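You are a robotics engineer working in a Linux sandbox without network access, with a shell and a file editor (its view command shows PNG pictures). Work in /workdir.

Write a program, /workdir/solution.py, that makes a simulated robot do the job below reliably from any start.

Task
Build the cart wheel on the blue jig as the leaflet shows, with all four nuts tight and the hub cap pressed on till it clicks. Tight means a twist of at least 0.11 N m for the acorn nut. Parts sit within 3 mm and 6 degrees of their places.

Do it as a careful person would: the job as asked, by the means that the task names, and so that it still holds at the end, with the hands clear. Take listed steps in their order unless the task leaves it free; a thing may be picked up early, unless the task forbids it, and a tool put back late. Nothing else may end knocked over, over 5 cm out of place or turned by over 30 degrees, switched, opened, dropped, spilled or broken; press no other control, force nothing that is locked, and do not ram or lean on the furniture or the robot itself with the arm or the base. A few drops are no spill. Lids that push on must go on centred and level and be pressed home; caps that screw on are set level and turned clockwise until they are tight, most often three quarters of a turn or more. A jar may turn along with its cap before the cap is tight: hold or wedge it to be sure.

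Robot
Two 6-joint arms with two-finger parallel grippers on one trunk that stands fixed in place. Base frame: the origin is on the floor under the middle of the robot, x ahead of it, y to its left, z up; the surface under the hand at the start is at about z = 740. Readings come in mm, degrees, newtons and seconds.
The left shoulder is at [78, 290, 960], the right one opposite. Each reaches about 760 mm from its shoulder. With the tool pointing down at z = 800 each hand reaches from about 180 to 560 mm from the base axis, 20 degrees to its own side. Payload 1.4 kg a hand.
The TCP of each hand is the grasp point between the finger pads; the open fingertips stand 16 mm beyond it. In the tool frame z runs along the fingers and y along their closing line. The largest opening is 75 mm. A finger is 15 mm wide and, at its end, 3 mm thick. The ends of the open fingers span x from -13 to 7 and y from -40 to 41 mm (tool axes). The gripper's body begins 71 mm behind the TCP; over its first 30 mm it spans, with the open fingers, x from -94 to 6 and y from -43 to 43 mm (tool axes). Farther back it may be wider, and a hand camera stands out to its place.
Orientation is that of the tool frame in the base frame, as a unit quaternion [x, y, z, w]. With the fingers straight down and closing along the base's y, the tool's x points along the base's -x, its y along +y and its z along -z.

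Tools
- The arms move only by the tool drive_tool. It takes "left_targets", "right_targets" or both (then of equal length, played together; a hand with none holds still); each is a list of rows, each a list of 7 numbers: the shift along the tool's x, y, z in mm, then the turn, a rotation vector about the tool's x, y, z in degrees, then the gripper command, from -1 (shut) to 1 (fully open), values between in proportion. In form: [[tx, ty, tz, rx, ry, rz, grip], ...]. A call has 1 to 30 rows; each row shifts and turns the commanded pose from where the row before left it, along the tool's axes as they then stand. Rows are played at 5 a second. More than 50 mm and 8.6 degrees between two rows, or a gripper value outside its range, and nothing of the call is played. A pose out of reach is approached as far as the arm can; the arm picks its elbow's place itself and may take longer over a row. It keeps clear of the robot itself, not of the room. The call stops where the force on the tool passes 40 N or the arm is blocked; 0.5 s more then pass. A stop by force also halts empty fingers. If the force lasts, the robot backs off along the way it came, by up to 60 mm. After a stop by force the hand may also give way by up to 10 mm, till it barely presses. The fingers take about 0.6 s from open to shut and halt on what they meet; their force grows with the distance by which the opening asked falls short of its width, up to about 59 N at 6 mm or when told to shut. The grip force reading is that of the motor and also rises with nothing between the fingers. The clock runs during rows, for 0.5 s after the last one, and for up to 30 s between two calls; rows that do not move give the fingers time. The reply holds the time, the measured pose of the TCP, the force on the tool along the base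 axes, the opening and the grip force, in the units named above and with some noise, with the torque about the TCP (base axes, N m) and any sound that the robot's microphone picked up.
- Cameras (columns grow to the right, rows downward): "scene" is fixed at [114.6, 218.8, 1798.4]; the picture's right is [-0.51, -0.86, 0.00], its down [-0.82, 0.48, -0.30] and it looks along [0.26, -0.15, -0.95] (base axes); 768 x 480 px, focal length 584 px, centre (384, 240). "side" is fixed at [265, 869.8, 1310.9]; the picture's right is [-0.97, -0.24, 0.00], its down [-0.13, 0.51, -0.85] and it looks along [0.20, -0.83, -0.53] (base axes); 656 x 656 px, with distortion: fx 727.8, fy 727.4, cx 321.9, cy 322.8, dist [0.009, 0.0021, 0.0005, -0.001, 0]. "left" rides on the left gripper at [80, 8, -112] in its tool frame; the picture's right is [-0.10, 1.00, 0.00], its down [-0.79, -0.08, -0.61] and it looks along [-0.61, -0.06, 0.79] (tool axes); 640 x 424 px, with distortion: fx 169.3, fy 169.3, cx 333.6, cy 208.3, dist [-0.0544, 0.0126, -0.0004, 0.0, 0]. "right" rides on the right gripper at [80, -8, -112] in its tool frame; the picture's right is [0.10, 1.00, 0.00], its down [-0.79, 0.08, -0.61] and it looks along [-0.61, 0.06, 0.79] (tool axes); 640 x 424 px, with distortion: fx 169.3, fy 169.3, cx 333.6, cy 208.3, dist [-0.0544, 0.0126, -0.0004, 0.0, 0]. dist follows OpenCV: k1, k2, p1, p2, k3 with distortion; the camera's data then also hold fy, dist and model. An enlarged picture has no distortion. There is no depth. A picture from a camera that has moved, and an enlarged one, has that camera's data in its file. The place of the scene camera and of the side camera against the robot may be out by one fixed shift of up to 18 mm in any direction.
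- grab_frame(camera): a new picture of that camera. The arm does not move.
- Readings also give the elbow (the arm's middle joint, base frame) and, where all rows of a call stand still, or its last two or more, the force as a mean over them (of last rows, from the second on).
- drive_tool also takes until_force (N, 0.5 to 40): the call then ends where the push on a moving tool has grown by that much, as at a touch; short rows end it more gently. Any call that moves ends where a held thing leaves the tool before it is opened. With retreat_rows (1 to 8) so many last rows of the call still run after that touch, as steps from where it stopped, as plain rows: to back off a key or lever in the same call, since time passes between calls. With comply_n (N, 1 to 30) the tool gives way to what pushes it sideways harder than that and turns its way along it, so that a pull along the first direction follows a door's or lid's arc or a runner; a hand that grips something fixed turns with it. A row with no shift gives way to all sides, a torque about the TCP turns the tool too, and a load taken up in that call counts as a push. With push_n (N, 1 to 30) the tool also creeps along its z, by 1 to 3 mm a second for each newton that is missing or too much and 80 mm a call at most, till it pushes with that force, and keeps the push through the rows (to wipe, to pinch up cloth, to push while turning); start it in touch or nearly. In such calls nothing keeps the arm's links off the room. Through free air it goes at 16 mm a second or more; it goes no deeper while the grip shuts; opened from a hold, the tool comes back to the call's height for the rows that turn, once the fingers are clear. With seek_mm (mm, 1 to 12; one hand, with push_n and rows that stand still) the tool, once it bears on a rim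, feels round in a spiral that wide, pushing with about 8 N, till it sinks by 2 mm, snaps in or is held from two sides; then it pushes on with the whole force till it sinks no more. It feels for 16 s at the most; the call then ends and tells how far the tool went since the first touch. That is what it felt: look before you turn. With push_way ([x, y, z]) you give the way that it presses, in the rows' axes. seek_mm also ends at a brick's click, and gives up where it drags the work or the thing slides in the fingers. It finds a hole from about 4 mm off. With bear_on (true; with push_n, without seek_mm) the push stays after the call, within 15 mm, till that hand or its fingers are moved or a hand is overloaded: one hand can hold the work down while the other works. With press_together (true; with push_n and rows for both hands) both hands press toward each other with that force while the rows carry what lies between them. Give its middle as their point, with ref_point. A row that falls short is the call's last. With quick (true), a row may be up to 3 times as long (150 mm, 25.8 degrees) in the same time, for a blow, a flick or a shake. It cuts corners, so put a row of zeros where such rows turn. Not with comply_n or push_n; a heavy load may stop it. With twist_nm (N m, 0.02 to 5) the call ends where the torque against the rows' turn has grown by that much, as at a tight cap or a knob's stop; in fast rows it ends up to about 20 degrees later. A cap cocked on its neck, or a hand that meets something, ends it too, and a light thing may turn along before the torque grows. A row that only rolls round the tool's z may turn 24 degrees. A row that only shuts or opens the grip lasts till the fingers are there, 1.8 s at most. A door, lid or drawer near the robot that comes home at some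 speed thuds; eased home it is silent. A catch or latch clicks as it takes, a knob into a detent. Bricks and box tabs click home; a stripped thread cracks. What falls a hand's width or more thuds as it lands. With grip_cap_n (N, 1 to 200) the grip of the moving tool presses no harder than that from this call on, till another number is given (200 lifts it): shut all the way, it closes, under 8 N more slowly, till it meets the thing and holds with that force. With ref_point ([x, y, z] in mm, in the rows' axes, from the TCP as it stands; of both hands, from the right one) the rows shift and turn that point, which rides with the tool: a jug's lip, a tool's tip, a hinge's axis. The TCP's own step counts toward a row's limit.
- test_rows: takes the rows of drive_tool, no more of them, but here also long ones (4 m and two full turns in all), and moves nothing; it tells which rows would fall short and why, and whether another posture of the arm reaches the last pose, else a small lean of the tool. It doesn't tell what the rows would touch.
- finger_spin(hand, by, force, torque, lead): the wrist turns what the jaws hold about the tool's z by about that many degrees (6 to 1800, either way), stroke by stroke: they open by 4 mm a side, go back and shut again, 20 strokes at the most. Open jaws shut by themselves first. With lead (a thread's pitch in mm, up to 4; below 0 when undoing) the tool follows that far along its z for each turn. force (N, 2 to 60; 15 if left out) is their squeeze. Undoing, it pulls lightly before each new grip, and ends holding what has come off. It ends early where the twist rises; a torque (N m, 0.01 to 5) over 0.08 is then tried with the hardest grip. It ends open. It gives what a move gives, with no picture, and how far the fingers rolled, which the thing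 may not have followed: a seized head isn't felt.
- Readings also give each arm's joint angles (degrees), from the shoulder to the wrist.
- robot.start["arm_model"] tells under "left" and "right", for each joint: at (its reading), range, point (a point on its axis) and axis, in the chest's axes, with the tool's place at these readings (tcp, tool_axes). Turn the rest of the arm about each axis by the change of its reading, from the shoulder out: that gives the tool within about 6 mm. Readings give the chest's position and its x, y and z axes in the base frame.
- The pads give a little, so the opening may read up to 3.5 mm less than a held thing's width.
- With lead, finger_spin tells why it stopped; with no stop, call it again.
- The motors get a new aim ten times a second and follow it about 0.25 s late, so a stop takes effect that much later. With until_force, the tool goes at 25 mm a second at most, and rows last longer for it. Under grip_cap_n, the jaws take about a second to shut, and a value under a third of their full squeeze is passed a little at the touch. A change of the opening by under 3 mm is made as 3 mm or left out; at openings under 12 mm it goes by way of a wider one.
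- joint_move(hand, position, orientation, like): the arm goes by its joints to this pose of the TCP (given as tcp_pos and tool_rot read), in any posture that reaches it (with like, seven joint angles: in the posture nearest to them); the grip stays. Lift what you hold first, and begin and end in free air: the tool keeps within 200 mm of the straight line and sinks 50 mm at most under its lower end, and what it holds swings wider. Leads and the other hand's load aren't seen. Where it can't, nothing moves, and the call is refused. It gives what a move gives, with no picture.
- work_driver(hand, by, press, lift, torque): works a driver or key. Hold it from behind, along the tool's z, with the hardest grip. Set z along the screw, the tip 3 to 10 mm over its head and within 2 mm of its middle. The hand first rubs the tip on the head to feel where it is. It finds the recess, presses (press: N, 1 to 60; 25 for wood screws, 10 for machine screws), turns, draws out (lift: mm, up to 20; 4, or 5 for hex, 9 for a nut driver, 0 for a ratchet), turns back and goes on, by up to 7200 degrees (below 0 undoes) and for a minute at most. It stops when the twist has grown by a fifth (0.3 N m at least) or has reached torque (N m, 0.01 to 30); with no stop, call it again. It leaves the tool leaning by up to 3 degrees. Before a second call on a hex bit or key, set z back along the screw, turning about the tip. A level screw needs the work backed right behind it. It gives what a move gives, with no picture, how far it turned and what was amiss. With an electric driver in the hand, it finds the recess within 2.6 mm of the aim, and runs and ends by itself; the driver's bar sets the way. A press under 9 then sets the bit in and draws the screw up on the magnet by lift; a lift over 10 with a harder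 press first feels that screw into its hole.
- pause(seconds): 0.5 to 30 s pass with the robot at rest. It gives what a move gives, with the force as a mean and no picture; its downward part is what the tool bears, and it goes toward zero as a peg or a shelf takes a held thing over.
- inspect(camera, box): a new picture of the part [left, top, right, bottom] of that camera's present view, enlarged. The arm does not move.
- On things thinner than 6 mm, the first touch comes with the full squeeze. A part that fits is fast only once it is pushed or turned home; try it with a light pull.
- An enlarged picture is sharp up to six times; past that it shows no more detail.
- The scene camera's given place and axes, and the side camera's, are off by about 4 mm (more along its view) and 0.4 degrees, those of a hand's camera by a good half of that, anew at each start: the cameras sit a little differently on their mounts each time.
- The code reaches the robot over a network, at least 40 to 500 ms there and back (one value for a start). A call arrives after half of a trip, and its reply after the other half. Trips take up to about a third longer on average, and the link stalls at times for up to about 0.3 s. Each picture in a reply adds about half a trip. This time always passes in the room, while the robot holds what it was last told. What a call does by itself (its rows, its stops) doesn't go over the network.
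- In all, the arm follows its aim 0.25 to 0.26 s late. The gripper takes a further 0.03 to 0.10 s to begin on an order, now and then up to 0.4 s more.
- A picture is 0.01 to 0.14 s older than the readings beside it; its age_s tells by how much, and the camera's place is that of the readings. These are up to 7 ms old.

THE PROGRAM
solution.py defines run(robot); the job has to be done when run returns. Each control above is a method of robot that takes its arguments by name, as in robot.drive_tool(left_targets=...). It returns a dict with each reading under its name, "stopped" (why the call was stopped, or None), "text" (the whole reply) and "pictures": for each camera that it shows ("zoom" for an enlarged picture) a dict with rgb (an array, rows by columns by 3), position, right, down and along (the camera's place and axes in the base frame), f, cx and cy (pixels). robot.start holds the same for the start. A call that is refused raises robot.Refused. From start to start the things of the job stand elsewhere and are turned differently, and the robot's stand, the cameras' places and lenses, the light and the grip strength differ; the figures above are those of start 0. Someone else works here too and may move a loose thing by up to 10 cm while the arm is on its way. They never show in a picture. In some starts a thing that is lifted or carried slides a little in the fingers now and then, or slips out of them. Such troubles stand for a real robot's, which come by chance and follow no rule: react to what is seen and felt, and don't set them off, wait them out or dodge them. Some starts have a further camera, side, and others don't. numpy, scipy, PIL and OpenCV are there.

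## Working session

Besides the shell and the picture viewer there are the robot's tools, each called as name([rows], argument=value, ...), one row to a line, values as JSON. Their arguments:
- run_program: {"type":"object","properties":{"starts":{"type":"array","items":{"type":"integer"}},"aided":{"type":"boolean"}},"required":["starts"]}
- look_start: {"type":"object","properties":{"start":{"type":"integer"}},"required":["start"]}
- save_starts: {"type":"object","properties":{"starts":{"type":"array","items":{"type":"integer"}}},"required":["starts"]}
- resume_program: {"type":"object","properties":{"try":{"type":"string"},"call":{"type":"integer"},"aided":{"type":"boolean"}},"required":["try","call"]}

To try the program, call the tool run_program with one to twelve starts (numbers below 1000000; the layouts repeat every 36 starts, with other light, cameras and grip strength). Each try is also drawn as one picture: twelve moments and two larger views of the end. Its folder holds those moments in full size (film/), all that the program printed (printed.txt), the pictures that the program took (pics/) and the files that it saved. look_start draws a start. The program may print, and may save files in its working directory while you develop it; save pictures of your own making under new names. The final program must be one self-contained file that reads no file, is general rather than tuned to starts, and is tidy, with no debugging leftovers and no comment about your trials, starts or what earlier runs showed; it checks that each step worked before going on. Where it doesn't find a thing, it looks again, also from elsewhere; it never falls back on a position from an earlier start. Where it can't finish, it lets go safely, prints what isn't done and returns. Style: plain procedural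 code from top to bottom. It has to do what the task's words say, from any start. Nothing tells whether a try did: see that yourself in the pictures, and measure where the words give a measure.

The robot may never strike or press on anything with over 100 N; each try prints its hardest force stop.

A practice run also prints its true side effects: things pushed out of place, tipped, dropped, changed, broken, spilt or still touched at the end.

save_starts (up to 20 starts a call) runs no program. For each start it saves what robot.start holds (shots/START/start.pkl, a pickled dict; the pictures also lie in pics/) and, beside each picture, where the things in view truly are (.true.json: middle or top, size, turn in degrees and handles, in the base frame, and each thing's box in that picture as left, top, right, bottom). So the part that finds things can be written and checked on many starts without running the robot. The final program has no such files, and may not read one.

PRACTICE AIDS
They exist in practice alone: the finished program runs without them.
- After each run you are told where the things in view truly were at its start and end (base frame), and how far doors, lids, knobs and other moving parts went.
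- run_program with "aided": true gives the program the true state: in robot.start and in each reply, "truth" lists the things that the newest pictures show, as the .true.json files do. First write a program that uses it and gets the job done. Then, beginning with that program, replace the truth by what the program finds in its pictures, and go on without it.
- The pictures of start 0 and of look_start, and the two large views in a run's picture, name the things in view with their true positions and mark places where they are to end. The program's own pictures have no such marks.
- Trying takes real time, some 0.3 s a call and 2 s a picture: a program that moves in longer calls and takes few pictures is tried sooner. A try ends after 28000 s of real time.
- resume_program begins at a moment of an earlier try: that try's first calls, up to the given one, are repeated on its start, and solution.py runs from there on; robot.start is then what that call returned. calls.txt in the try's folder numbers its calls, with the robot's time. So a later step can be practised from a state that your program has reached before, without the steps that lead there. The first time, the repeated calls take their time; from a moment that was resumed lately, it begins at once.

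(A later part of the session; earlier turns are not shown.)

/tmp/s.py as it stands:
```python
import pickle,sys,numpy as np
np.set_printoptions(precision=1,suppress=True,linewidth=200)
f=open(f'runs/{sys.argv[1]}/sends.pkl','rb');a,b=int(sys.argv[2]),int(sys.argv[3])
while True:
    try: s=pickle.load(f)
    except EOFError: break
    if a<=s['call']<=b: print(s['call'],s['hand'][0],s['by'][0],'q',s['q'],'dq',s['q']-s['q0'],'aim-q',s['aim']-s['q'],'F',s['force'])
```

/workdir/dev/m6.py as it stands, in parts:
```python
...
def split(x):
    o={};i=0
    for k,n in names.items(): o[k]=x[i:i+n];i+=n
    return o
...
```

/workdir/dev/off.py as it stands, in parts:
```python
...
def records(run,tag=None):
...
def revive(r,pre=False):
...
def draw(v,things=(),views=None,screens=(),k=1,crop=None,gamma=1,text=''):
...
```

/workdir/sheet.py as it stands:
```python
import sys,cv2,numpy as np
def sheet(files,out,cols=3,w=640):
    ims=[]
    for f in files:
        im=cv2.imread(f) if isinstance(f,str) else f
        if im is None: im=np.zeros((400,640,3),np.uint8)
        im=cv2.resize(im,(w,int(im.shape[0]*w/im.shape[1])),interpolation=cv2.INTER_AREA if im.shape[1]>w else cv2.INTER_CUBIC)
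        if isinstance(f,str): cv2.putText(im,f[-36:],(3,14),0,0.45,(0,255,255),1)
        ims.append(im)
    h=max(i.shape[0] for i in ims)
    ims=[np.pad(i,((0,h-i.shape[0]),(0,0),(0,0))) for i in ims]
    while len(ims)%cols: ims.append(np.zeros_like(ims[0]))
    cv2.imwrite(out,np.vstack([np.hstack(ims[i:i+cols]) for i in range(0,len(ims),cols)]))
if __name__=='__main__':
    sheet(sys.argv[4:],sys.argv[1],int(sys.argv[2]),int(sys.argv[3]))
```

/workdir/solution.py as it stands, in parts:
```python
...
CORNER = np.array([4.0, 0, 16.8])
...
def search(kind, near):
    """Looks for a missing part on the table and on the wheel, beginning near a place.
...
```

```bash
cd /workdir; for s in 144 145 146 147 148 149 150 151 152 153 154 132; do echo "== $s"; W=125 ./lg 068_start$s | grep -E "DROP|SLIP|LEANING|PUT BACK|stopped|TROUBLE" | grep -v "SLIP" | head -14; done
```

```text
== 144
[480|709s] DROP tyre 60.26 [487.07 94.05 845.29]
[490|728s] LEANING 0.95 [499.63 66.64 773.53] [-0.01 0.39 0.92]
[548|836s] DROP white rim half 39.97 [536.38 -1.38 848.88]
[558|855s] LEANING 0.89 [538.85 -10.58 802.6] [0.13 -0.13 0.98]
[579|911s] LEANING 0.91 [540.58 -8.24 803.17] [0.13 -0.13 0.98]
[602|969s] LEANING 0.91 [540.56 -8.28 803.05] [0.13 -0.13 0.98]
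[628|1029s] LEANING 0.92 [539.56 -7.27 803.4] [0.13 -0.13 0.98]
[653|1089s] LEANING 0.91 [542.88 -5.77 802.89] [0.13 -0.13 0.98]
[675|1157s] LEANING 0.91 [540.88 -7.12 803.06] [0.13 -0.13 0.98]
[704|1219s] TROUBLE 
TROUBLE 9 Abort()
== 145
[443|576s] DROP tyre 93.47 [484.38 111.78 844.6]
[453|593s] LEANING 0.91 [479.96 112.04 772.77] [-0.04 0.37 0.93]
[510|692s] DROP white rim half 27.59 [519. -6.38 844.85]
[519|708s] LEANING 0.94 [516.54 -11.06 807.7] [0.09 -0.17 0.98]
== 146
[516|730s] DROP white rim half 120.90 [550.42 -82.37 845.46]
[525|746s] LEANING 0.92 [548.49 -88.74 773.] [0.14 -0.53 0.84]
== 147
[477|756s] DROP tyre 119.37 [451.6 190. 844.23]
[486|772s] LEANING 0.92 [455.05 174.88 771.24] [-0.12 0.34 0.93]
[549|878s] LEANING 0.94 [603.59 -160.86 738.49] [0. 0.01 1.]
[567|929s] DROP white rim half 78.51 [531.82 6.43 845.49]
[576|946s] LEANING 0.91 [552.26 -43.31 769.2] [0.24 -0.46 0.85]
[593|984s] PUT BACK the white rim half hangs askew in the fingers
[604|1006s] LEANING 0.93 [552.92 -45.79 768.67] [0.2 -0.47 0.86]
[622|1055s] LEANING 0.89 [553.32 -48.3 767.84] [0.2 -0.46 0.87]
== 148
[394|522s] DROP red rim half 71.51 [470.14 -29.68 842.2]
[404|539s] LEANING 0.86 [455.23 -43.62 759.9] [-0.09 -0.28 0.96]
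[516|700s] DROP tyre 105.50 [458.81 137.51 844.5]
[525|715s] LEANING 0.90 [461.07 135.14 771.09] [-0.02 0.36 0.93]
[581|803s] DROP white rim half 60.70 [520.79 -18.28 846.17]
[590|819s] LEANING 0.95 [518.6 -22.63 800.95] [0.07 -0.17 0.98]
[610|873s] LEANING 0.95 [524.62 -19.45 801.4] [0.07 -0.17 0.98]
== 149
[505|629s] LEANING 0.94 [605.94 -200.33 739.1] [-0. 0.01 1.]
[524|681s] DROP white rim half 20.48 [515.05 8.95 842.98]
[533|695s] LEANING 0.95 [519.99 6.78 808.21] [0.1 -0.16 0.98]
[554|752s] LEANING 0.94 [519.75 8.11 808.3] [0.1 -0.16 0.98]
[576|809s] LEANING 0.95 [519.73 8.83 808.82] [0.11 -0.16 0.98]
== 150
[492|679s] DROP white rim half 22.62 [527.41 -1.93 844.01]
[501|695s] LEANING 0.95 [526.67 -7.4 807.48] [0.1 -0.16 0.98]
[527|762s] LEANING 0.93 [527.3 -5.95 807.6] [0.1 -0.16 0.98]
[553|826s] LEANING 0.95 [529.84 -4.77 807.42] [0.1 -0.16 0.98]
== 151
[511|709s] DROP white rim half 106.10 [529.74 -70.96 843.82]
[520|727s] LEANING 0.97 [531.96 -91.72 770.98] [0.18 -0.53 0.83]
[539|778s] LEANING 0.95 [532.65 -92.95 770.28] [0.18 -0.52 0.84]
[557|827s] LEANING 0.94 [532.58 -93.06 770.4] [0.17 -0.51 0.84]
== 152
[396|496s] >> stopped in row 4 (left hand): the force on the tool passed its limit at 40 N (the readings are from after the s
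[431|542s] PUT BACK the tyre hangs askew in the fingers
[442|561s] LEANING 0.95 [478.18 254.92 740.07] [0. -0. 1.]
[457|594s] DROP tyre 30.33 [499.99 41.66 839.35]
[467|612s] LEANING 0.96 [524.64 11.25 777.37] [0.3 -0.05 0.95]
[534|713s] LEANING 0.92 [600.14 -238.22 738.69] [0. 0.01 1.]
[558|770s] LEANING 0.93 [607.87 -229.31 738.23] [-0. 0.01 1.]
[585|828s] LEANING 0.92 [616.59 -232.73 738.84] [-0. 0.01 1.]
[606|873s] DROP white rim half 73.93 [538.82 -56.93 834.57]
[615|887s] LEANING 0.91 [546.47 -119.67 767.99] [0.14 -0.46 0.88]
== 153
[607|893s] DROP white rim half 59.63 [540.88 -16.11 845.26]
[616|908s] LEANING 0.92 [564.7 -91.62 768.29] [0.23 -0.43 0.88]
== 154
[465|626s] DROP tyre 84.45 [489.61 113.69 844.99]
[474|640s] LEANING 0.95 [494.84 104.21 777.67] [-0.15 0.42 0.9]
[534|744s] DROP white rim half 91.45 [566.54 -49.45 846.09]
[543|758s] LEANING 0.40 [733.56 152.92 807.55] [0.57 -0.69 0.45]
[597|864s] LEANING 0.90 [572.15 -71.03 776.97] [0.33 -0.51 0.79]
[660|949s] >> stopped in row 8 (right hand): the arm was blocked (hand on something outside); the commanded pose is now the m
[663|954s] >> stopped in row 13 (right hand): the arm was blocked (hand on something outside); the commanded pose is now the 
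== 132
[451|573s] >> stopped in row 6 (left hand): the held thing left the tool; the commanded pose is now the measured one
[459|587s] LEANING 0.95 [468.9 284.94 739.14] [0. -0.01 1.]
[526|686s] DROP white rim half 117.94 [561.78 -67.83 845.98]
[535|701s] LEANING 0.91 [561.49 -80.67 769.9] [0.19 -0.48 0.86]
```

```bash
cd /workdir; W=150 ./lg 068_start144 | awk '/DROP white/{p=1} p' | grep -v "identify" | head -60
```

```text
[548|836s] DROP white rim half 39.97 [536.38 -1.38 848.88]
[549|838s] SLIP [535.47 3.26 855.2]
[555|847s] colour 0.61 [534.27 -11.05 805.19] [0.24 -0.14 0.96]
[558|855s] leaning [0.73 0.72 0.69 0.47 0.47 0.42 0.41 0.36]
[558|855s] LEANING 0.89 [538.85 -10.58 802.6] [0.13 -0.13 0.98]
[558|855s] grasp white rim half ((-4.115546442842668), 'right', (80), 0, 1)
[560|876s] find_again white rim half 0.90 331 [1.49 -2.38 -0.89 -0.3 -0.17 0.37]
[560|876s] grasp white rim half ((-4.105879938977991), 'right', (80), 0, 1)
[563|881s] find_again white rim half 0.91 330 [-1.15 1.01 1.24 0.08 0.26 -0.18]
[565|883s] find_again white rim half 0.93 318 [0.45 -0.23 -0.96 0.05 -0.14 0.15]
[568|887s] at grasp [0.3 -0.12 -4.49]
[570|891s] closed 8.10 [1.16 1.74 4.32] [-1. -1.4 3.]
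[576|904s] colour 0.60 [537.37 -8.06 805.19] [0.24 -0.14 0.96]
[579|911s] leaning [0.73 0.73 0.72 0.72 0.7 0.46 0.44 0.34]
[579|911s] LEANING 0.91 [540.58 -8.24 803.17] [0.13 -0.13 0.98]
[579|911s] grasp white rim half ((-4.188868781422022), 'left', (40), 0, 1)
[582|936s] find_again white rim half 0.95 343 [1.03 -3.04 -2.32 -0.42 -0.41 0.07]
[582|936s] grasp white rim half ((-4.177010109466387), 'left', (40), 0, 1)
[585|940s] find_again white rim half 0.95 344 [0.11 1.1 1.35 0.18 0.02 -0.16]
[590|946s] find_again white rim half 0.94 350 [-0.13 -0.77 -0.27 -0.24 -0. 0.18]
[591|947s] at grasp [-0.01 -0.1 -4.25]
[593|951s] closed 7.60 [1. 0.39 3.76] [1.8 0.4 4.]
[599|962s] colour 0.61 [539.07 -4.53 805.19] [0.24 -0.14 0.96]
[602|969s] leaning [0.72 0.7 0.7 0.7 0.51 0.48 0.45 0.36]
[602|969s] LEANING 0.91 [540.56 -8.28 803.05] [0.13 -0.13 0.98]
[602|969s] grasp white rim half ((-4.48427887732245), 'left', (25), 18, 1)
[605|991s] find_again white rim half 0.95 346 [0.4 -4.68 -2.38 -0.66 -0.32 0.38]
[605|991s] grasp white rim half ((-4.466046659627454), 'left', (25), 18, 1)
[608|996s] find_again white rim half 0.96 348 [0.74 1.38 0.34 0.2 -0.06 -0.25]
[611|999s] find_again white rim half 0.92 360 [-0.29 -0.15 0.37 -0.05 0.07 0.06]
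[617|1007s] at grasp [1.84 0.83 -4.94]
[619|1011s] closed 8.10 [1.6 0.18 3.39] [-0.1 -1.3 3.1]
[625|1022s] colour 0.60 [539.34 -3.87 805.19] [0.24 -0.14 0.96]
[628|1029s] leaning [0.73 0.73 0.71 0.57 0.54 0.44 0.37 0.36]
[628|1029s] LEANING 0.92 [539.56 -7.27 803.4] [0.13 -0.13 0.98]
[628|1029s] grasp white rim half ((-4.492020361048899), 'right', (65), 12, 1)
[630|1049s] find_again white rim half 0.94 331 [0.25 -1.66 -0.54 -0.3 -0.05 -0.05]
[630|1049s] grasp white rim half ((-4.454285441522279), 'right', (65), 12, 1)
[633|1054s] find_again white rim half 0.94 338 [-0.6 0.36 1.62 0.04 0.27 -0.03]
[636|1057s] find_again white rim half 0.93 326 [0.76 -0.41 -1.55 -0.13 -0.28 0.02]
[642|1065s] at grasp [-0.49 -0.03 -4.89]
[644|1069s] closed 7.00 [2.13 2.06 5.11] [-1.7 -2.6 2.1]
[650|1082s] colour 0.61 [538.43 -4.78 805.19] [0.24 -0.14 0.96]
[653|1089s] leaning [0.73 0.7 0.49 0.49 0.43 0.4 0.35 0.35]
[653|1089s] LEANING 0.91 [542.88 -5.77 802.89] [0.13 -0.13 0.98]
[653|1089s] grasp white rim half ((-4.594052003702364), 'left', (-100), 18, -1)
[656|1118s] find_again white rim half 0.92 335 [1.59 0.95 -0.36 0.43 -0.06 -0.33]
[656|1118s] grasp white rim half ((-4.602877550706892), 'left', (-100), 18, -1)
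[659|1122s] find_again white rim half 0.94 331 [-0.1 -1.68 -0.41 -0.24 0.03 0.22]
[662|1126s] find_again white rim half 0.92 333 [0.09 -0.07 0.38 0.04 -0.04 0.03]
[663|1128s] at grasp [0.48 -0.11 -4.87]
[665|1132s] closed 8.10 [0.77 0.19 4.66] [-0.6 -0.3 4.]
[672|1150s] colour 0.60 [540.33 -3.89 805.19] [0.24 -0.14 0.96]
[675|1157s] leaning [0.73 0.72 0.7 0.5 0.48 0.38 0.36 0.35]
[675|1157s] LEANING 0.91 [540.88 -7.12 803.06] [0.13 -0.13 0.98]
[675|1157s] grasp white rim half ((-4.642537298989668), 'right', (-55), 0, -1)
[677|1179s] find_again white rim half 0.91 342 [-0.29 0.66 -2.7 0.37 0.05 -0.11]
[677|1179s] grasp white rim half ((-4.64907266186991), 'right', (-55), 0, -1)
[679|1183s] find_again white rim half 0.92 343 [0.61 -1.81 0.71 -0.18 -0.08 0.1]
[681|1185s] find_again white rim half 0.91 345 [-0.06 0.03 -0.06 -0.04 0.09 0.01]
```

```bash
cd /workdir; p(){ echo "== $1"; W=150 ./lg 068_start$1 | awk -F'[][|]' -v a=$2 -v b=$3 '$2>=a && $2<=b' | grep -v "identify\|colour\| leaning\|CHECK"; }; p 152 380 432; p 152 512 600 | grep -v find_again; p 147 525 545; p 149 480 498
```

```text
== 152
[380|481s] sight 269 [('red', 0.8, 303), ('upp', 0.87, 210)] [-0.26 -0.06 0.18 0.03 0.21 -0.] [-0.57 -0.28 0.16] [-0.06 0.18 -0.12]
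[380|481s] enter [-0.3 -0.14 15.6 0.97 -0.3 -1.54] [-2.4 0.8 3.8]
[383|484s] sight 271 [('red', 0.85, 302), ('upp', 0.89, 209)] [-0.24 -0.05 0.18 0.02 0.13 -0.] [-0.05 0.06 0.74] [-0.26 0.01 0.26]
[383|484s] lead 1 [0.17 -0.54 13.24 0.76 -0.52 -1.77] [2.9 -1.8 7.5]
[386|486s] sight 273 [('red', 0.84, 306), ('upp', 0.89, 209)] [-0.08 -0.01 0.07 0.06 0. 0.] [-0.35 -0.14 -0.49] [0.06 -0.08 -0.37]
[386|486s] lead 4 [0.39 -0.72 11.62 0.71 -0.7 -1.8] [2. -1.5 11.]
[389|489s] sight 275 [('red', 0.87, 306), ('upp', 0.88, 210)] [0.01 0.03 -0.01 0.06 -0.06 0.] [-0.54 -0.17 -0.27] [-0.05 -0.09 0.18]
[389|489s] lead 7 [0.4 -0.75 11.56 0.69 -0.82 -1.82] [1. -1. 12.4]
[392|492s] sight 277 [('red', 0.85, 298), ('upp', 0.87, 209)] [0.26 0.1 -0.18 0.08 -0.12 0.] [-0.36 -0.12 0.1] [0.33 -0.05 -0.08]
[392|492s] lead 10 [0.6 -0.83 9.38 0.71 -0.9 -1.85] [-3.2 2.3 14.]
[395|494s] sight 279 [('red', 0.87, 300), ('upp', 0.88, 207)] [-0.1 -0.04 0.09 -0. 0.14 -0.] [-0.42 -0.33 -0.27] [0.12 0.01 0.07]
[395|494s] lead 13 [0.49 -0.79 9.26 0.89 -0.84 -1.83] [-2.4 -0.3 17.1]
[396|496s] >> stopped in row 4 (left hand): the force on the tool passed its limit at 40 N (the readings are from after the stop); the commanded pose 
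[398|496s] sight 281 [('red', 0.82, 315), ('upp', 0.9, 149)] [-0.5 -0.14 0.39 -0.05 0.2 -0.] [1.81 1. 1.31] [-0.56 0.09 0.23]
[398|496s] lead 16 [0.33 0.25 4.54 1.31 -0.33 -1.23] [-0.4 -1.3 2.9]
[403|502s] sight 283 [('red', 0.83, 323), ('upp', 0.95, 222)] [-0.39 0.04 -0.27 0.32 0.05 -0.01] [1.02 0.18 0.29] [-0.52 -0.22 0.35]
[403|502s] RESTS upper bearing [0.32 0.38 4.53 1.54 -0.55 -1.24] 0.95
[406|505s] sight 285 [('red', 0.84, 299), ('upp', 0.94, 219)] [0.03 -0.07 0.06 -0.18 0.01 -0.01] [-1.23 -0.09 -0.21] [-0.22 -0.22 0.11]
[409|511s] press 5.00 [-1.12 1.4 0.05 0.31 0.81 1.4] [2. -1.4 13.1]
[410|513s] press 10.00 [-2.08 2.65 -2.88 0.5 0.8 1.41] [0. -0.9 15.4]
[411|515s] press 15.00 [-2.61 3.73 -5.89 0.84 0.96 1.42] [0.8 -1.9 19.1]
[412|517s] press 20.00 [-4.97 6.17 -8.73 1.39 1.37 1.49] [-1.4 0.2 24.1]
[416|521s] sight 287 [('red', 0.82, 309), ('upp', 0.95, 186)] [0.06 -0.22 -4.39 -1.09 -0.87 -0.01] [0.99 -1.12 -0.18] [0.4 -0.07 -0.3]
[416|521s] PRESSED upper bearing [0.2 0.22 0.19 0.04 -0.2 -1.26] 0.95
[416|521s] STEP 8 ('tyre', (0, 0))
[416|521s] grasp tyre ((-1.9939274434323726), 'left', (10), 12, 1)
[418|528s] find_again tyre 0.94 186 [-0.13 1.28 -1.6 0.59 0.19 -0.]
[418|528s] grasp tyre ((-1.9832870555341156), 'left', (10), 12, 1)
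[421|531s] find_again tyre 0.92 185 [0.1 -1.5 0.83 0.36 0.2 -0.]
[426|536s] find_again tyre 0.93 159 [0.54 0.03 -0.04 0.37 0.2 0.]
[428|538s] at grasp [-0.93 -0.09 0.02]
[429|540s] closed 41.00 [-0.9 0.94 0.09] [-0.5 -1. 0.6]
[431|542s] in hand 39.40 0.37 166 [-0. 0. 0. 0. -0. -0.] [-0.9 0.1 -7.2]
[431|542s] PUT BACK the tyre hangs askew in the fingers
== 152
[513|682s] grasp white rim half ((-6.739338078767057), 'right', (-50), 0, -1)
[524|694s] at grasp [0.62 2.66 -4.37]
[526|698s] closed 7.40 [-3.11 -5.78 -2.21] [-5.8 0.5 3.3]
[534|713s] LEANING 0.92 [600.14 -238.22 738.69] [0. 0.01 1.]
[534|713s] grasp white rim half ((-6.769005499555279), 'right', (95), 0, 1)
[536|736s] grasp white rim half ((-6.793906323768553), 'right', (95), 0, 1)
[548|749s] at grasp [1.21 0.27 -5.36]
[550|753s] closed 7.50 [-1.49 7.04 -1.53] [-3.6 -0.8 3.2]
[558|770s] LEANING 0.93 [607.87 -229.31 738.23] [-0. 0.01 1.]
[558|770s] grasp white rim half ((-6.966933188392807), 'right', (-85), 0, -1)
[560|792s] grasp white rim half ((-7.3257240592442505), 'right', (-85), 0, -1)
[575|808s] at grasp [-0.71 0.41 -5.25]
[577|812s] closed 7.80 [-0.36 -7.99 -3.5] [-3.8 0.4 2.5]
[585|828s] LEANING 0.92 [616.59 -232.73 738.84] [-0. 0.01 1.]
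[585|828s] grasp white rim half ((-6.743445953182038), 'right', (-45), 0, -1)
[587|847s] grasp white rim half ((-6.744077839128084), 'right', (-45), 0, -1)
[600|861s] at grasp [0.03 -0.53 -5.42]
== 147
[525|834s] sight 438 [('jig', 0.83, 132), ('tyr', 0.93, 262)] [-0. 0.19 -11.87 0.66 0.16 0.] [0.65 -0.25 0.25] [0.01 -0.03 0.09]
[525|834s] RESTS tyre [-0.81 0.09 0.03 -0.22 -0.05 -0.5] 0.93
[525|834s] STEP 9 ('white rim half', (0, 0))
[525|834s] grasp white rim half ((-6.790899176298274), 'right', (-30), 0, -1)
[527|842s] find_again white rim half 0.96 325 [-1.63 1.34 -10.34 -0.96 0.78 -0.53]
[527|842s] grasp white rim half ((-6.815209438156586), 'right', (-30), 0, -1)
[530|847s] find_again white rim half 0.94 340 [-0.06 2.59 0.96 -0.62 0.7 0.14]
[533|850s] find_again white rim half 0.94 349 [-0.3 0.26 -0.13 -0.68 0.72 0.06]
[539|858s] at grasp [0.4 2.9 -5.1]
[541|863s] closed 6.20 [-5.9 -3.73 -6.52] [-5.7 -1.3 2.4]
== 149
[483|589s] sight 352 [('jig', 0.75, 145), ('tyr', 0.93, 243)] [0.36 -0.94 -12. -0.51 -0.71 -0.] [-0.78 2.48 1.26] [-0.02 -0.34 0.14]
[483|589s] RESTS tyre [-0.67 0.33 -0.14 -0.14 0.14 0.96] 0.93
[483|589s] STEP 9 ('white rim half', (0, 0))
[483|589s] grasp white rim half ((-6.704176458603033), 'right', (85), 0, 1)
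[485|597s] find_again white rim half 0.92 331 [-2.31 4.61 -3.29 0.09 0.23 0.09]
[485|597s] grasp white rim half ((-6.721940719894046), 'right', (85), 0, 1)
[487|600s] find_again white rim half 0.93 320 [0.45 -0.62 -0.32 0.07 0.25 -0.07]
[489|602s] find_again white rim half 0.92 312 [-0.24 -0.15 -0.2 0.03 0.31 0.07]
[495|608s] at grasp [0.15 0.08 -5.63]
[497|612s] closed 8.10 [-5.93 6.96 -1.63] [-3.9 -1.5 3.5]
```

```bash
cd /workdir; cat > /tmp/s3.py <<'E'
import glob,re,numpy as np
np.set_printoptions(precision=1,suppress=True,linewidth=200)
vec=lambda s:np.array([float(x) for x in s.split()])
import collections
R=collections.defaultdict(list)
for d in sorted(glob.glob('runs/0[56]*')):
    try: L=open(d+'/log.txt').read().splitlines()
    except: continue
    k=None;prop=False
    for l in L:
        m=re.search(r"STEP \d+ \('([a-z ]+)'",l)
        if m: k=m[1];prop=False
        if 'DROP' in l: prop=True
        m=re.search(r'at grasp \[(.*?)\]',l)
        if m: a=vec(m[1])[:3]
        m=re.search(r'closed ([\d.]+) \[(.*?)\]',l)
        if m and k: R[k,prop].append((d[5:],float(m[1]),vec(m[2])[:3]-a))
for (k,p),v in R.items():
    n=np.array([np.linalg.norm(x[2]) for x in v]); print(k,p,len(n),np.percentile(n,[50,90,100]),(n>8).sum())
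by=collections.defaultdict(list)
for r,w,x in R['white rim half',False]: by[r[:3]].append(np.linalg.norm(x))
for r,v in by.items(): print(r,np.array(v))
for k in ('white rim half','tyre','red rim half'):
  for r,w,x in R[k,True]:
    if r[:3]=='068': print(k[:3],r,w,x)
E
python /tmp/s3.py; grep -c "before, CORNER" runs/0{58_start108,61_start33,65_start34,67_start144}/solution.py
```

```text
bolt False 280 [0.4 1.5 2.9] 0
lower bearing False 72 [0.3 0.8 2.4] 0
spacer False 73 [0.3 1.  2.6] 0
red rim half False 72 [0.2 0.8 2.1] 0
upper bearing False 71 [0.3 1.2 1.8] 0
tyre False 79 [0.8 1.6 2.9] 0
white rim half False 82 [ 6.   8.3 11.1] 11
washer False 319 [ 0.7  2.4 13.8] 1
nut False 179 [0.4 1.5 2.6] 0
seal False 43 [0.4 1.4 1.9] 0
cap False 43 [0.7 2.1 3.9] 0
washer True 83 [1.1 5.  8.4] 1
white rim half True 26 [ 8.   9.9 10.6] 13
tyre True 6 [2.  5.1 6.9] 0
red rim half True 1 [0.1 0.1 0.1] 0
052 [ 4.8 11.1  4.6  5.3  6.5  6.   2.2  5.6  6.1  4.5  8.3  6.1  6.5  4.9]
058 [6.7 7.8 5.6 5.5 4.9 6.5 7.  6.5 7.1 7.8 6.4 9.4 4.4 8.7 6.1]
061 [6.4 3.9 6.9 6.9 5.6 5.2 5.4 8.2 8.9 4.9 4.4 7.3 4.4 6. ]
065 [7.6 5.9 4.1 5.7 7.2 4.9]
066 [7.4 5.1 4.8 4.4]
067 [6.6 5.6 7.9 4.9 7.2 4.5 4.1 6.  5.4 7.8 7.4 5. ]
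068 [ 4.6  4.4  4.8  6.3  9.3  5.3  5.5 10.   6.8  5.3  5.6  9.5  8.2  8.6  3.4  5.7  6.6]
whi 068_start132 7.5 [-1.7  1.8  4.7]
whi 068_start144 8.1 [0.9 1.9 8.8]
whi 068_start144 7.6 [1.  0.5 8. ]
whi 068_start144 8.1 [-0.2 -0.6  8.3]
whi 068_start144 7.0 [ 2.6  2.1 10. ]
whi 068_start144 8.1 [0.3 0.3 9.5]
whi 068_start144 7.0 [0.9 0.4 7.4]
whi 068_start145 7.5 [-0.4  0.2  6.9]
whi 068_start146 7.1 [-4.8 -0.2  4.4]
whi 068_start147 7.7 [-4.2  3.8  4.6]
whi 068_start147 8.6 [-0.1  1.1  8. ]
whi 068_start147 7.0 [-0.8 -2.8  5.9]
whi 068_start148 8.4 [-0.7  3.1  7.7]
whi 068_start148 8.1 [0.9 1.4 7.4]
whi 068_start149 8.4 [ 1.8 -0.5 10.1]
whi 068_start149 7.8 [ 0.9 -0.2  8.5]
whi 068_start149 7.8 [0.7 3.2 3.7]
whi 068_start150 8.2 [ 1.6 -0.4  9.3]
whi 068_start150 7.0 [ 3.9 -1.7  9.8]
whi 068_start150 7.8 [-2.2 -1.3  4.7]
whi 068_start151 8.4 [-1.6 -0.8  8.3]
whi 068_start151 7.2 [ 0.8 -2.1  8.2]
whi 068_start151 7.4 [-2.1  1.7  6.4]
whi 068_start152 7.0 [-0.8  0.6  7.8]
whi 068_start153 8.4 [-0.7  1.3  6.9]
whi 068_start154 8.6 [-0.7 -2.7  6.1]
tyr 068_start144 40.2 [-0.  -0.  -0.1]
tyr 068_start145 39.1 [3.1 0.6 0.7]
tyr 068_start147 39.1 [-0.   0.3 -0.2]
tyr 068_start148 38.4 [-2.3 -0.1 -0.4]
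tyr 068_start152 38.2 [ 1.6 -0.5  0.4]
tyr 068_start154 37.3 [ 6.2 -0.1  3. ]
red 068_start148 33.3 [ 0.   0.1 -0. ]
runs/058_start108/solution.py:1
runs/061_start33/solution.py:1
runs/065_start34/solution.py:1
runs/067_start144/solution.py:1
```

```bash
cd /workdir; python /tmp/s.py 068_start149 488 498; python /tmp/s.py 068_start152 519 527;  python /tmp/s.py 068_start152 393 397; p(){ echo "== $1"; W=150 ./lg 068_start$1 | awk -F'[][|]' -v a=$2 -v b=$3 '$2>=a && $2<=b' | grep -v "identify\|CHECK\|sight"; }; p 154 534 548; p 154 590 680; p 147 576 640 | grep -v "find_a\|colour\| leaning"
```

```text
488 r follow q [ 21.2  42.6 109.4  -4.6 104.8 -61.6] dq [-0.8  3.6 -2.1 -1.6 -0.1 -0.4] aim-q [-0.3  1.3 -1.1 -1.2 -0.6 -0.6] F [-3.5 -1.6  2.8]
490 r nudge q [ 21.   43.4 109.4  -5.9 104.9 -61.5] dq [-0.2  0.8 -0.  -1.3  0.1  0.1] aim-q [-0.3  1.4 -0.3 -1.4  0.1 -0.2] F [-2.8 -0.1  3.8]
491 r nudge q [ 20.9  43.3 109.4  -5.9 104.6 -61.8] dq [-0.1 -0.1  0.   0.  -0.3 -0.3] aim-q [-0.5 -0.1 -0.3 -0.3 -1.1 -0.6] F [-0.7  1.3  2.3]
492 r nudge q [ 20.9  43.3 109.4  -5.9 104.4 -61.7] dq [-0.  -0.  -0.   0.  -0.1  0.1] aim-q [-0.5 -0.2 -0.3 -0.3 -1.8  0.7] F [-2.8  1.5  2.7]
493 r nudge q [ 20.9  43.2 109.4  -5.8 104.3 -61.8] dq [-0.  -0.  -0.   0.  -0.1 -0. ] aim-q [-0.5 -0.2 -0.3 -0.3 -2.1 -0. ] F [-2.4 -0.2  2.6]
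494 r nudge q [ 20.8  43.2 109.4  -5.8 104.2 -61.7] dq [-0.  -0.  -0.   0.  -0.1  0.1] aim-q [-0.5 -0.2 -0.3 -0.3 -2.3  0.7] F [-1.8  1.8  3.2]
495 r nudge q [ 20.8  43.2 109.4  -5.8 104.2 -61.8] dq [ 0. -0.  0. -0. -0. -0.] aim-q [-0.5 -0.2 -0.3 -0.2 -2.7 -0. ] F [-1.9  1.1  3.3]
496 r follow q [ 20.8  44.  108.9  -6.5 102.9 -61.7] dq [-0.1  0.8 -0.5 -0.7 -1.3  0.1] aim-q [-0.1  2.  -1.3 -1.  -0.9  0.6] F [-7.1 -1.4  5.8]
497 r set_fingers q [ 20.6  44.5 108.4  -7.4 102.7 -61.5] dq [-0.2  0.5 -0.5 -0.9 -0.2  0.2] aim-q [ 0.   1.6 -0.8 -0.1 -0.7  0.4] F [-3.9 -1.5  3.5]
498 r relax q [ 20.6  44.4 108.1  -8.3 103.1 -61.7] dq [ 0.  -0.2 -0.3 -0.9  0.4 -0.3] aim-q [ 0.1 -0.1  0.   0.6 -1.4  0.2] F [0.  0.2 0.9]
519 r nudge q [-7.7 49.5 95.2  9.2 65.7 46.3] dq [ 0.5 -0.1 -0.  -0.2  1.4  0.8] aim-q [ 1.1 -0.9 -0.  -0.6  1.4  0.1] F [-4.4 -3.3  4.2]
520 r nudge q [-7.6 49.5 95.2  9.2 65.9 46.3] dq [ 0.1 -0.   0.  -0.   0.2  0. ] aim-q [ 1.3 -0.9 -0.1 -0.7  1.6 -0.7] F [-4.4 -3.2  4.9]
521 r nudge q [-7.6 49.5 95.2  9.3 66.  46.3] dq [ 0.  -0.  -0.   0.1  0.1  0. ] aim-q [ 1.4 -1.  -0.  -0.8  1.8 -0.7] F [-3.7 -3.9  5.6]
522 r nudge q [-7.6 49.5 95.2  9.3 66.1 46.3] dq [ 0.  -0.  -0.   0.   0.1 -0. ] aim-q [ 1.6 -1.  -0.  -0.8  2.1 -0.6] F [-4.2 -2.7  5.8]
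523 r nudge q [-7.3 49.3 95.1  9.5 66.8 46.3] dq [ 0.3 -0.2 -0.   0.2  0.7  0. ] aim-q [ 1.5 -0.8 -0.  -1.2  1.7 -0.7] F [-3.6 -3.6  6.4]
524 r nudge q [-7.1 49.2 95.1  9.6 67.2 46.3] dq [ 0.1 -0.1 -0.   0.1  0.4  0. ] aim-q [ 1.6 -0.9 -0.  -1.4  1.5 -0.7] F [-3.9 -3.8  4.4]
525 r follow q [-7.8 51.1 93.7  8.  64.7 45.5] dq [-0.6  1.9 -1.4 -1.6 -2.5 -0.8] aim-q [-0.2  0.7 -0.6 -0.4 -1.1 -1.1] F [-5.9  1.5  2.5]
526 r set_fingers q [-7.8 51.3 93.6  7.7 64.1 45.2] dq [-0.   0.2 -0.1 -0.3 -0.6 -0.3] aim-q [-0.2  0.5 -0.5 -0.1 -0.5 -0.8] F [-5.8  0.5  3.3]
527 r relax q [-7.4 51.2 93.4  7.  63.3 45.5] dq [ 0.4 -0.1 -0.2 -0.7 -0.8  0.3] aim-q [ 0.2 -0.9  0.2  0.7  1.1 -1. ] F [-1.9 -0.6  2.1]
393 l wiggle q [30.2 57.5 54.8 50.4 89.7  2.7] dq [-0.   0.   0.1 -0.   0.1 -0. ] aim-q [-0.2  6.8  2.6  2.9  0.9 -0.6] F [-2.4 -0.3 17.1]
396 l wiggle q [30.3 58.  54.6 50.  89.6  2.8] dq [ 0.   0.5 -0.2 -0.4 -0.1  0.1] aim-q [0. 0. 0. 0. 0. 0.] F [-0.4 -1.3  2.9]
== 154
[534|744s] DROP white rim half 91.45 [566.54 -49.45 846.09]
[535|745s] SLIP [569.48 -44.63 853.94]
[541|755s] colour 0.43 [732.62 168.59 786.65] [0.37 -0.64 0.67]
[543|758s] leaning [0.39 0.39 0.38 0.36 0.36 0.35 0.35 0.34]
[543|758s] LEANING 0.40 [733.56 152.92 807.55] [0.57 -0.69 0.45]
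== 154
[595|861s] colour 0.40 [587.53 -70.48 765.76] [0.26 -0.46 0.85]
[597|864s] leaning [0.9 0.76 0.38 0.37 0.35 0.32 0.32 0.31]
[597|864s] LEANING 0.90 [572.15 -71.03 776.97] [0.33 -0.51 0.79]
[597|864s] grasp white rim half ((-4.04089098400195), 'right', (65), 0, 1)
[599|880s] find_again white rim half 0.94 331 [-1.66 2.04 -3.59 0.06 0.31 0.25]
[599|880s] grasp white rim half ((-4.0433683304411785), 'right', (65), 0, 1)
[601|883s] find_again white rim half 0.92 320 [-0.08 0.26 0.16 0.06 0.07 0.]
[603|885s] find_again white rim half 0.92 316 [-0.01 -0.22 -0.06 0.03 0.06 -0.08]
[609|891s] at grasp [1.48 2.37 -2.33]
[611|896s] closed 8.60 [0.76 -0.34 3.76] [-1.2 -0.8 2.8]
[613|898s] in hand 8.60 0.95 322 [-0.38 2.82 4.22 -2.99 -2.9 1.55] [0.2 0.3 -3.8]
[621|909s] line 1 6.92 [-0.4 -0.26 0.92 0.35 -0.28 0.17]
[623|909s] line 0 6.06 [-0.63 -0.3 0.06 0.09 -0.22 0.28]
[626|912s] enter [-0.86 -0.6 19.48 -0.72 0.34 0.19] [-2.9 -3.3 -0.4]
[629|916s] enter [-0.76 -0.87 12.43 -1.2 0.65 0.04] [-2.8 -3.1 1.6]
[632|919s] lead 1 [-0.71 -1. 12.79 -1.54 0.31 -0.22] [0.4 1.6 5.3]
[635|922s] lead 4 [-0.63 -1.01 12.89 -1.63 0.19 -0.2] [-1.2 1.1 8.3]
[638|925s] lead 7 [-0.64 -1.05 12.96 -1.64 0.17 -0.24] [1.7 2.5 11.1]
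[641|927s] lead 10 [-0.64 -1.03 12.93 -1.49 0.1 -0.25] [2.4 1.8 15.6]
[644|930s] lead 13 [-0.7 -1. 12.94 -1.55 0.05 -0.22] [1. 1.5 18.2]
[647|933s] lead 16 [-0.74 -1.03 12.92 -1.59 0.18 -0.24] [2.7 4.4 21.3]
[650|936s] lead 19 [-0.69 -0.99 12.86 -1.38 0.06 -0.3] [4. 3.4 24.3]
[653|939s] lead 22 [-0.82 -0.91 12.7 -1.39 0.3 -0.27] [3.6 1.9 25.7]
[656|942s] lead 22 [-0.85 -1.01 12.67 -1.35 0.27 -0.26] [1.6 2.5 26.6]
[659|945s] lead 25 [-0.83 -0.94 12.62 -1.27 0.29 -0.21] [2.8 3.1 30.9]
[660|949s] >> stopped in row 8 (right hand): the arm was blocked (hand on something outside); the commanded pose is now the measured one
[662|949s] lead 28 [-0.69 -0.82 12.77 -0.43 0.73 0.33] [-2.2 -2. 6.]
[663|954s] >> stopped in row 13 (right hand): the arm was blocked (hand on something outside); the commanded pose is now the measured one
[665|954s] lead 31 [-0.75 -0.82 12.95 -0.22 0.18 0.26] [-1.8 -0.8 6.]
[666|956s] JUMP [1.35 -0.04 2.06] 90.49
[672|960s] RESTS white rim half [0.67 0.38 -0.21 -0.36 0.03 -0.55] 0.96
== 147
[576|946s] LEANING 0.91 [552.26 -43.31 769.2] [0.24 -0.46 0.85]
[576|946s] grasp white rim half ((-4.623009237411599), 'right', (100), 0, 1)
[578|963s] grasp white rim half ((-4.615644127284445), 'right', (100), 0, 1)
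[589|978s] at grasp [2.54 0.1 -4.61]
[591|982s] closed 7.70 [-1.71 3.88 -0.01] [-4.3 -4.2 2.1]
[593|984s] in hand 7.70 0.37 310 [-0. 0. -0. 0. 0. -0.] [-0.2 -0.2 -3.8]
[593|984s] PUT BACK the white rim half hangs askew in the fingers
[595|989s] touch 11.12 4.78
[604|1006s] LEANING 0.93 [552.92 -45.79 768.67] [0.2 -0.47 0.86]
[604|1006s] grasp white rim half ((-4.719466724325089), 'right', (100), 0, 1)
[606|1026s] grasp white rim half ((-4.7098955074764035), 'right', (100), 0, 1)
[612|1035s] at grasp [2.68 -0.39 -3.24]
[614|1039s] closed 8.60 [2.55 0.66 4.8] [0.1 -2. 3.]
[622|1055s] LEANING 0.89 [553.32 -48.3 767.84] [0.2 -0.46 0.87]
[622|1055s] grasp white rim half ((-5.070353404071445), 'right', (25), 30, 1)
[625|1078s] grasp white rim half ((-5.054400464503912), 'right', (25), 30, 1)
```

```bash
cd /workdir; cat > /tmp/s4.py <<'E'
import glob,re,numpy as np,collections
np.set_printoptions(precision=2,suppress=True,linewidth=200)
P=collections.defaultdict(list);M=[]
for d in sorted(glob.glob('runs/0[56]*')):
    try: L=open(d+'/log.txt').read().splitlines()
    except: continue
    k=None
    for l in L:
        m=re.search(r"STEP \d+ \('([a-z ]+)'",l)
        if m: k=m[1];P[k].append(0)
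        m=re.search(r' lead (\d+) ',l)
        if m and k: P[k][-1]=max(P[k][-1],int(m[1]))
        m=re.search(r'RESTS bolt .*\] ([\d.]+)',l)
        if m: M.append(float(m[1]))
for k,v in P.items(): print(k,sorted(collections.Counter(v).items()))
print(np.percentile(M,[0,2,10,50]))
E
python /tmp/s4.py; tail -n 3 runs/059_start30/printed.txt runs/059_start20/printed.txt; grep -h "CHECKPOINT" runs/068_start144/log.txt | tail -1; W=150 ./lg 068_start148 | awk -F'[][|]' '$2>=394 && $2<=480' | grep -v "identify\|CHECK\|sight\|find_ag\| line" | head -30; ls runs/068_start148/film
```

```text
bolt [(0, 235), (1, 42), (4, 2), (19, 1)]
lower bearing [(10, 13), (13, 57)]
spacer [(0, 1), (1, 68), (4, 1), (7, 1)]
red rim half [(1, 63), (4, 4), (7, 2)]
upper bearing [(7, 2), (10, 15), (13, 34), (16, 18)]
tyre [(1, 69)]
white rim half [(0, 17), (1, 50), (4, 1), (31, 1)]
washer [(0, 110), (1, 111), (4, 4), (25, 1)]
nut [(0, 175)]
seal [(1, 7), (4, 8), (7, 14), (10, 11), (13, 2), (19, 1)]
cap [(1, 42), (4, 1)]
[0.58 0.71 0.76 0.82]
==> runs/059_start30/printed.txt <==
the red rim half has slipped out of the fingers
The wheel is built.

==> runs/059_start20/printed.txt <==
the upper bearing has slipped out of the fingers
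The wheel is built.
[704|1219s] CHECKPOINT trouble real 2004 cpu 235
[394|522s] DROP red rim half 71.51 [470.14 -29.68 842.2]
[395|523s] SLIP [472.69 -28.33 845.34]
[401|532s] colour 0.70 [461.27 -41.26 745.58] [-0.24 -0.14 0.96]
[404|539s] leaning [0.8 0.79 0.75 0.75 0.7 0.7 0.65 0.6]
[404|539s] LEANING 0.86 [455.23 -43.62 759.9] [-0.09 -0.28 0.96]
[404|539s] grasp red rim half ((-2.0467010197129003), 'right', (35), 30, 0)
[406|562s] grasp red rim half ((-2.026492163972999), 'right', (35), 30, 0)
[412|570s] at grasp [0.33 -0.25 -0.65]
[413|572s] closed 33.30 [0.37 -0.14 -0.66] [-0.3 -1.1 -0.4]
[415|574s] in hand 33.30 0.89 223 [0.06 0.04 0.41 -0.05 -0.02 -0.03] [-1. -0.3 -5.9]
[429|588s] enter [0.01 -0.2 15.89 -0.61 0.09 -0.13] [-1.4 -0.4 -0.6]
[432|592s] enter [-0.76 -0.87 9.06 -0.8 0.4 -0.13] [-0.7 -0.9 -0.8]
[435|595s] lead 1 [-0.12 -0.01 0.16 -0.21 0.08 -0.1] [4. 3.5 6.7]
[440|601s] RESTS red rim half [0.11 0.17 0.12 -0.13 0.09 -0.14] 0.93
[440|601s] STEP 7 ('upper bearing', (0, 0))
[440|601s] grasp upper bearing ((-1.2549171475783956), 'left', (15), 24, 0)
[442|607s] grasp upper bearing ((-1.2502047579312303), 'left', (15), 24, 0)
[448|613s] at grasp [0.44 -0.26 -0.59]
[449|615s] closed 31.50 [0.03 -0.07 -0.35] [2.3 1. 1.3]
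[451|617s] in hand 31.50 0.87 263 [0.62 0.15 0.9 0.51 0.01 0.] [0.7 -0.4 -3.]
[464|633s] enter [-0.56 0.05 18.95 0.73 0.4 -1.1] [-1.1 0.7 2.4]
[467|637s] enter [-0.42 -0.09 15.5 0.21 -0.44 -1.09] [-2.9 0.6 3.4]
[470|640s] lead 1 [-0.02 -0.3 13.72 0.18 -0.56 -1.12] [-1.7 1.9 7.1]
[473|643s] lead 4 [0.19 -0.45 12.34 0.06 -0.68 -1.11] [0.2 0.4 8.2]
[476|646s] lead 7 [0.2 -0.42 11.88 0.13 -0.56 -1.1] [-2.2 1.3 11.2]
[479|649s] lead 10 [0.52 -0.7 9.2 -0.08 -0.76 -1.08] [-1.6 0.5 12.8]
00_0s.png
01_39s.png
02_66s.png
03_106s.png
04_161s.png
05_233s.png
06_295s.png
07_413s.png
08_566s.png
09_738s.png
10_819s.png
11_949s.png
```

```bash
cd /workdir; cat > /tmp/t.py <<'E'
import sys; sys.path.insert(0,'/workdir/dev')
exec(open('/workdir/dev/off.py').read())
ims=[]
for run,k in (('068_start148',0),('068_start154',1)):
    r=records(run,'lean')[k];V,T=revive(r)
    ims.append(np.hstack([cv2.resize(draw(v),(530,352)) for v in V]))
cv2.imwrite('v/a.png',np.vstack(ims))
E
python /tmp/t.py
```

```text
(no output)
```

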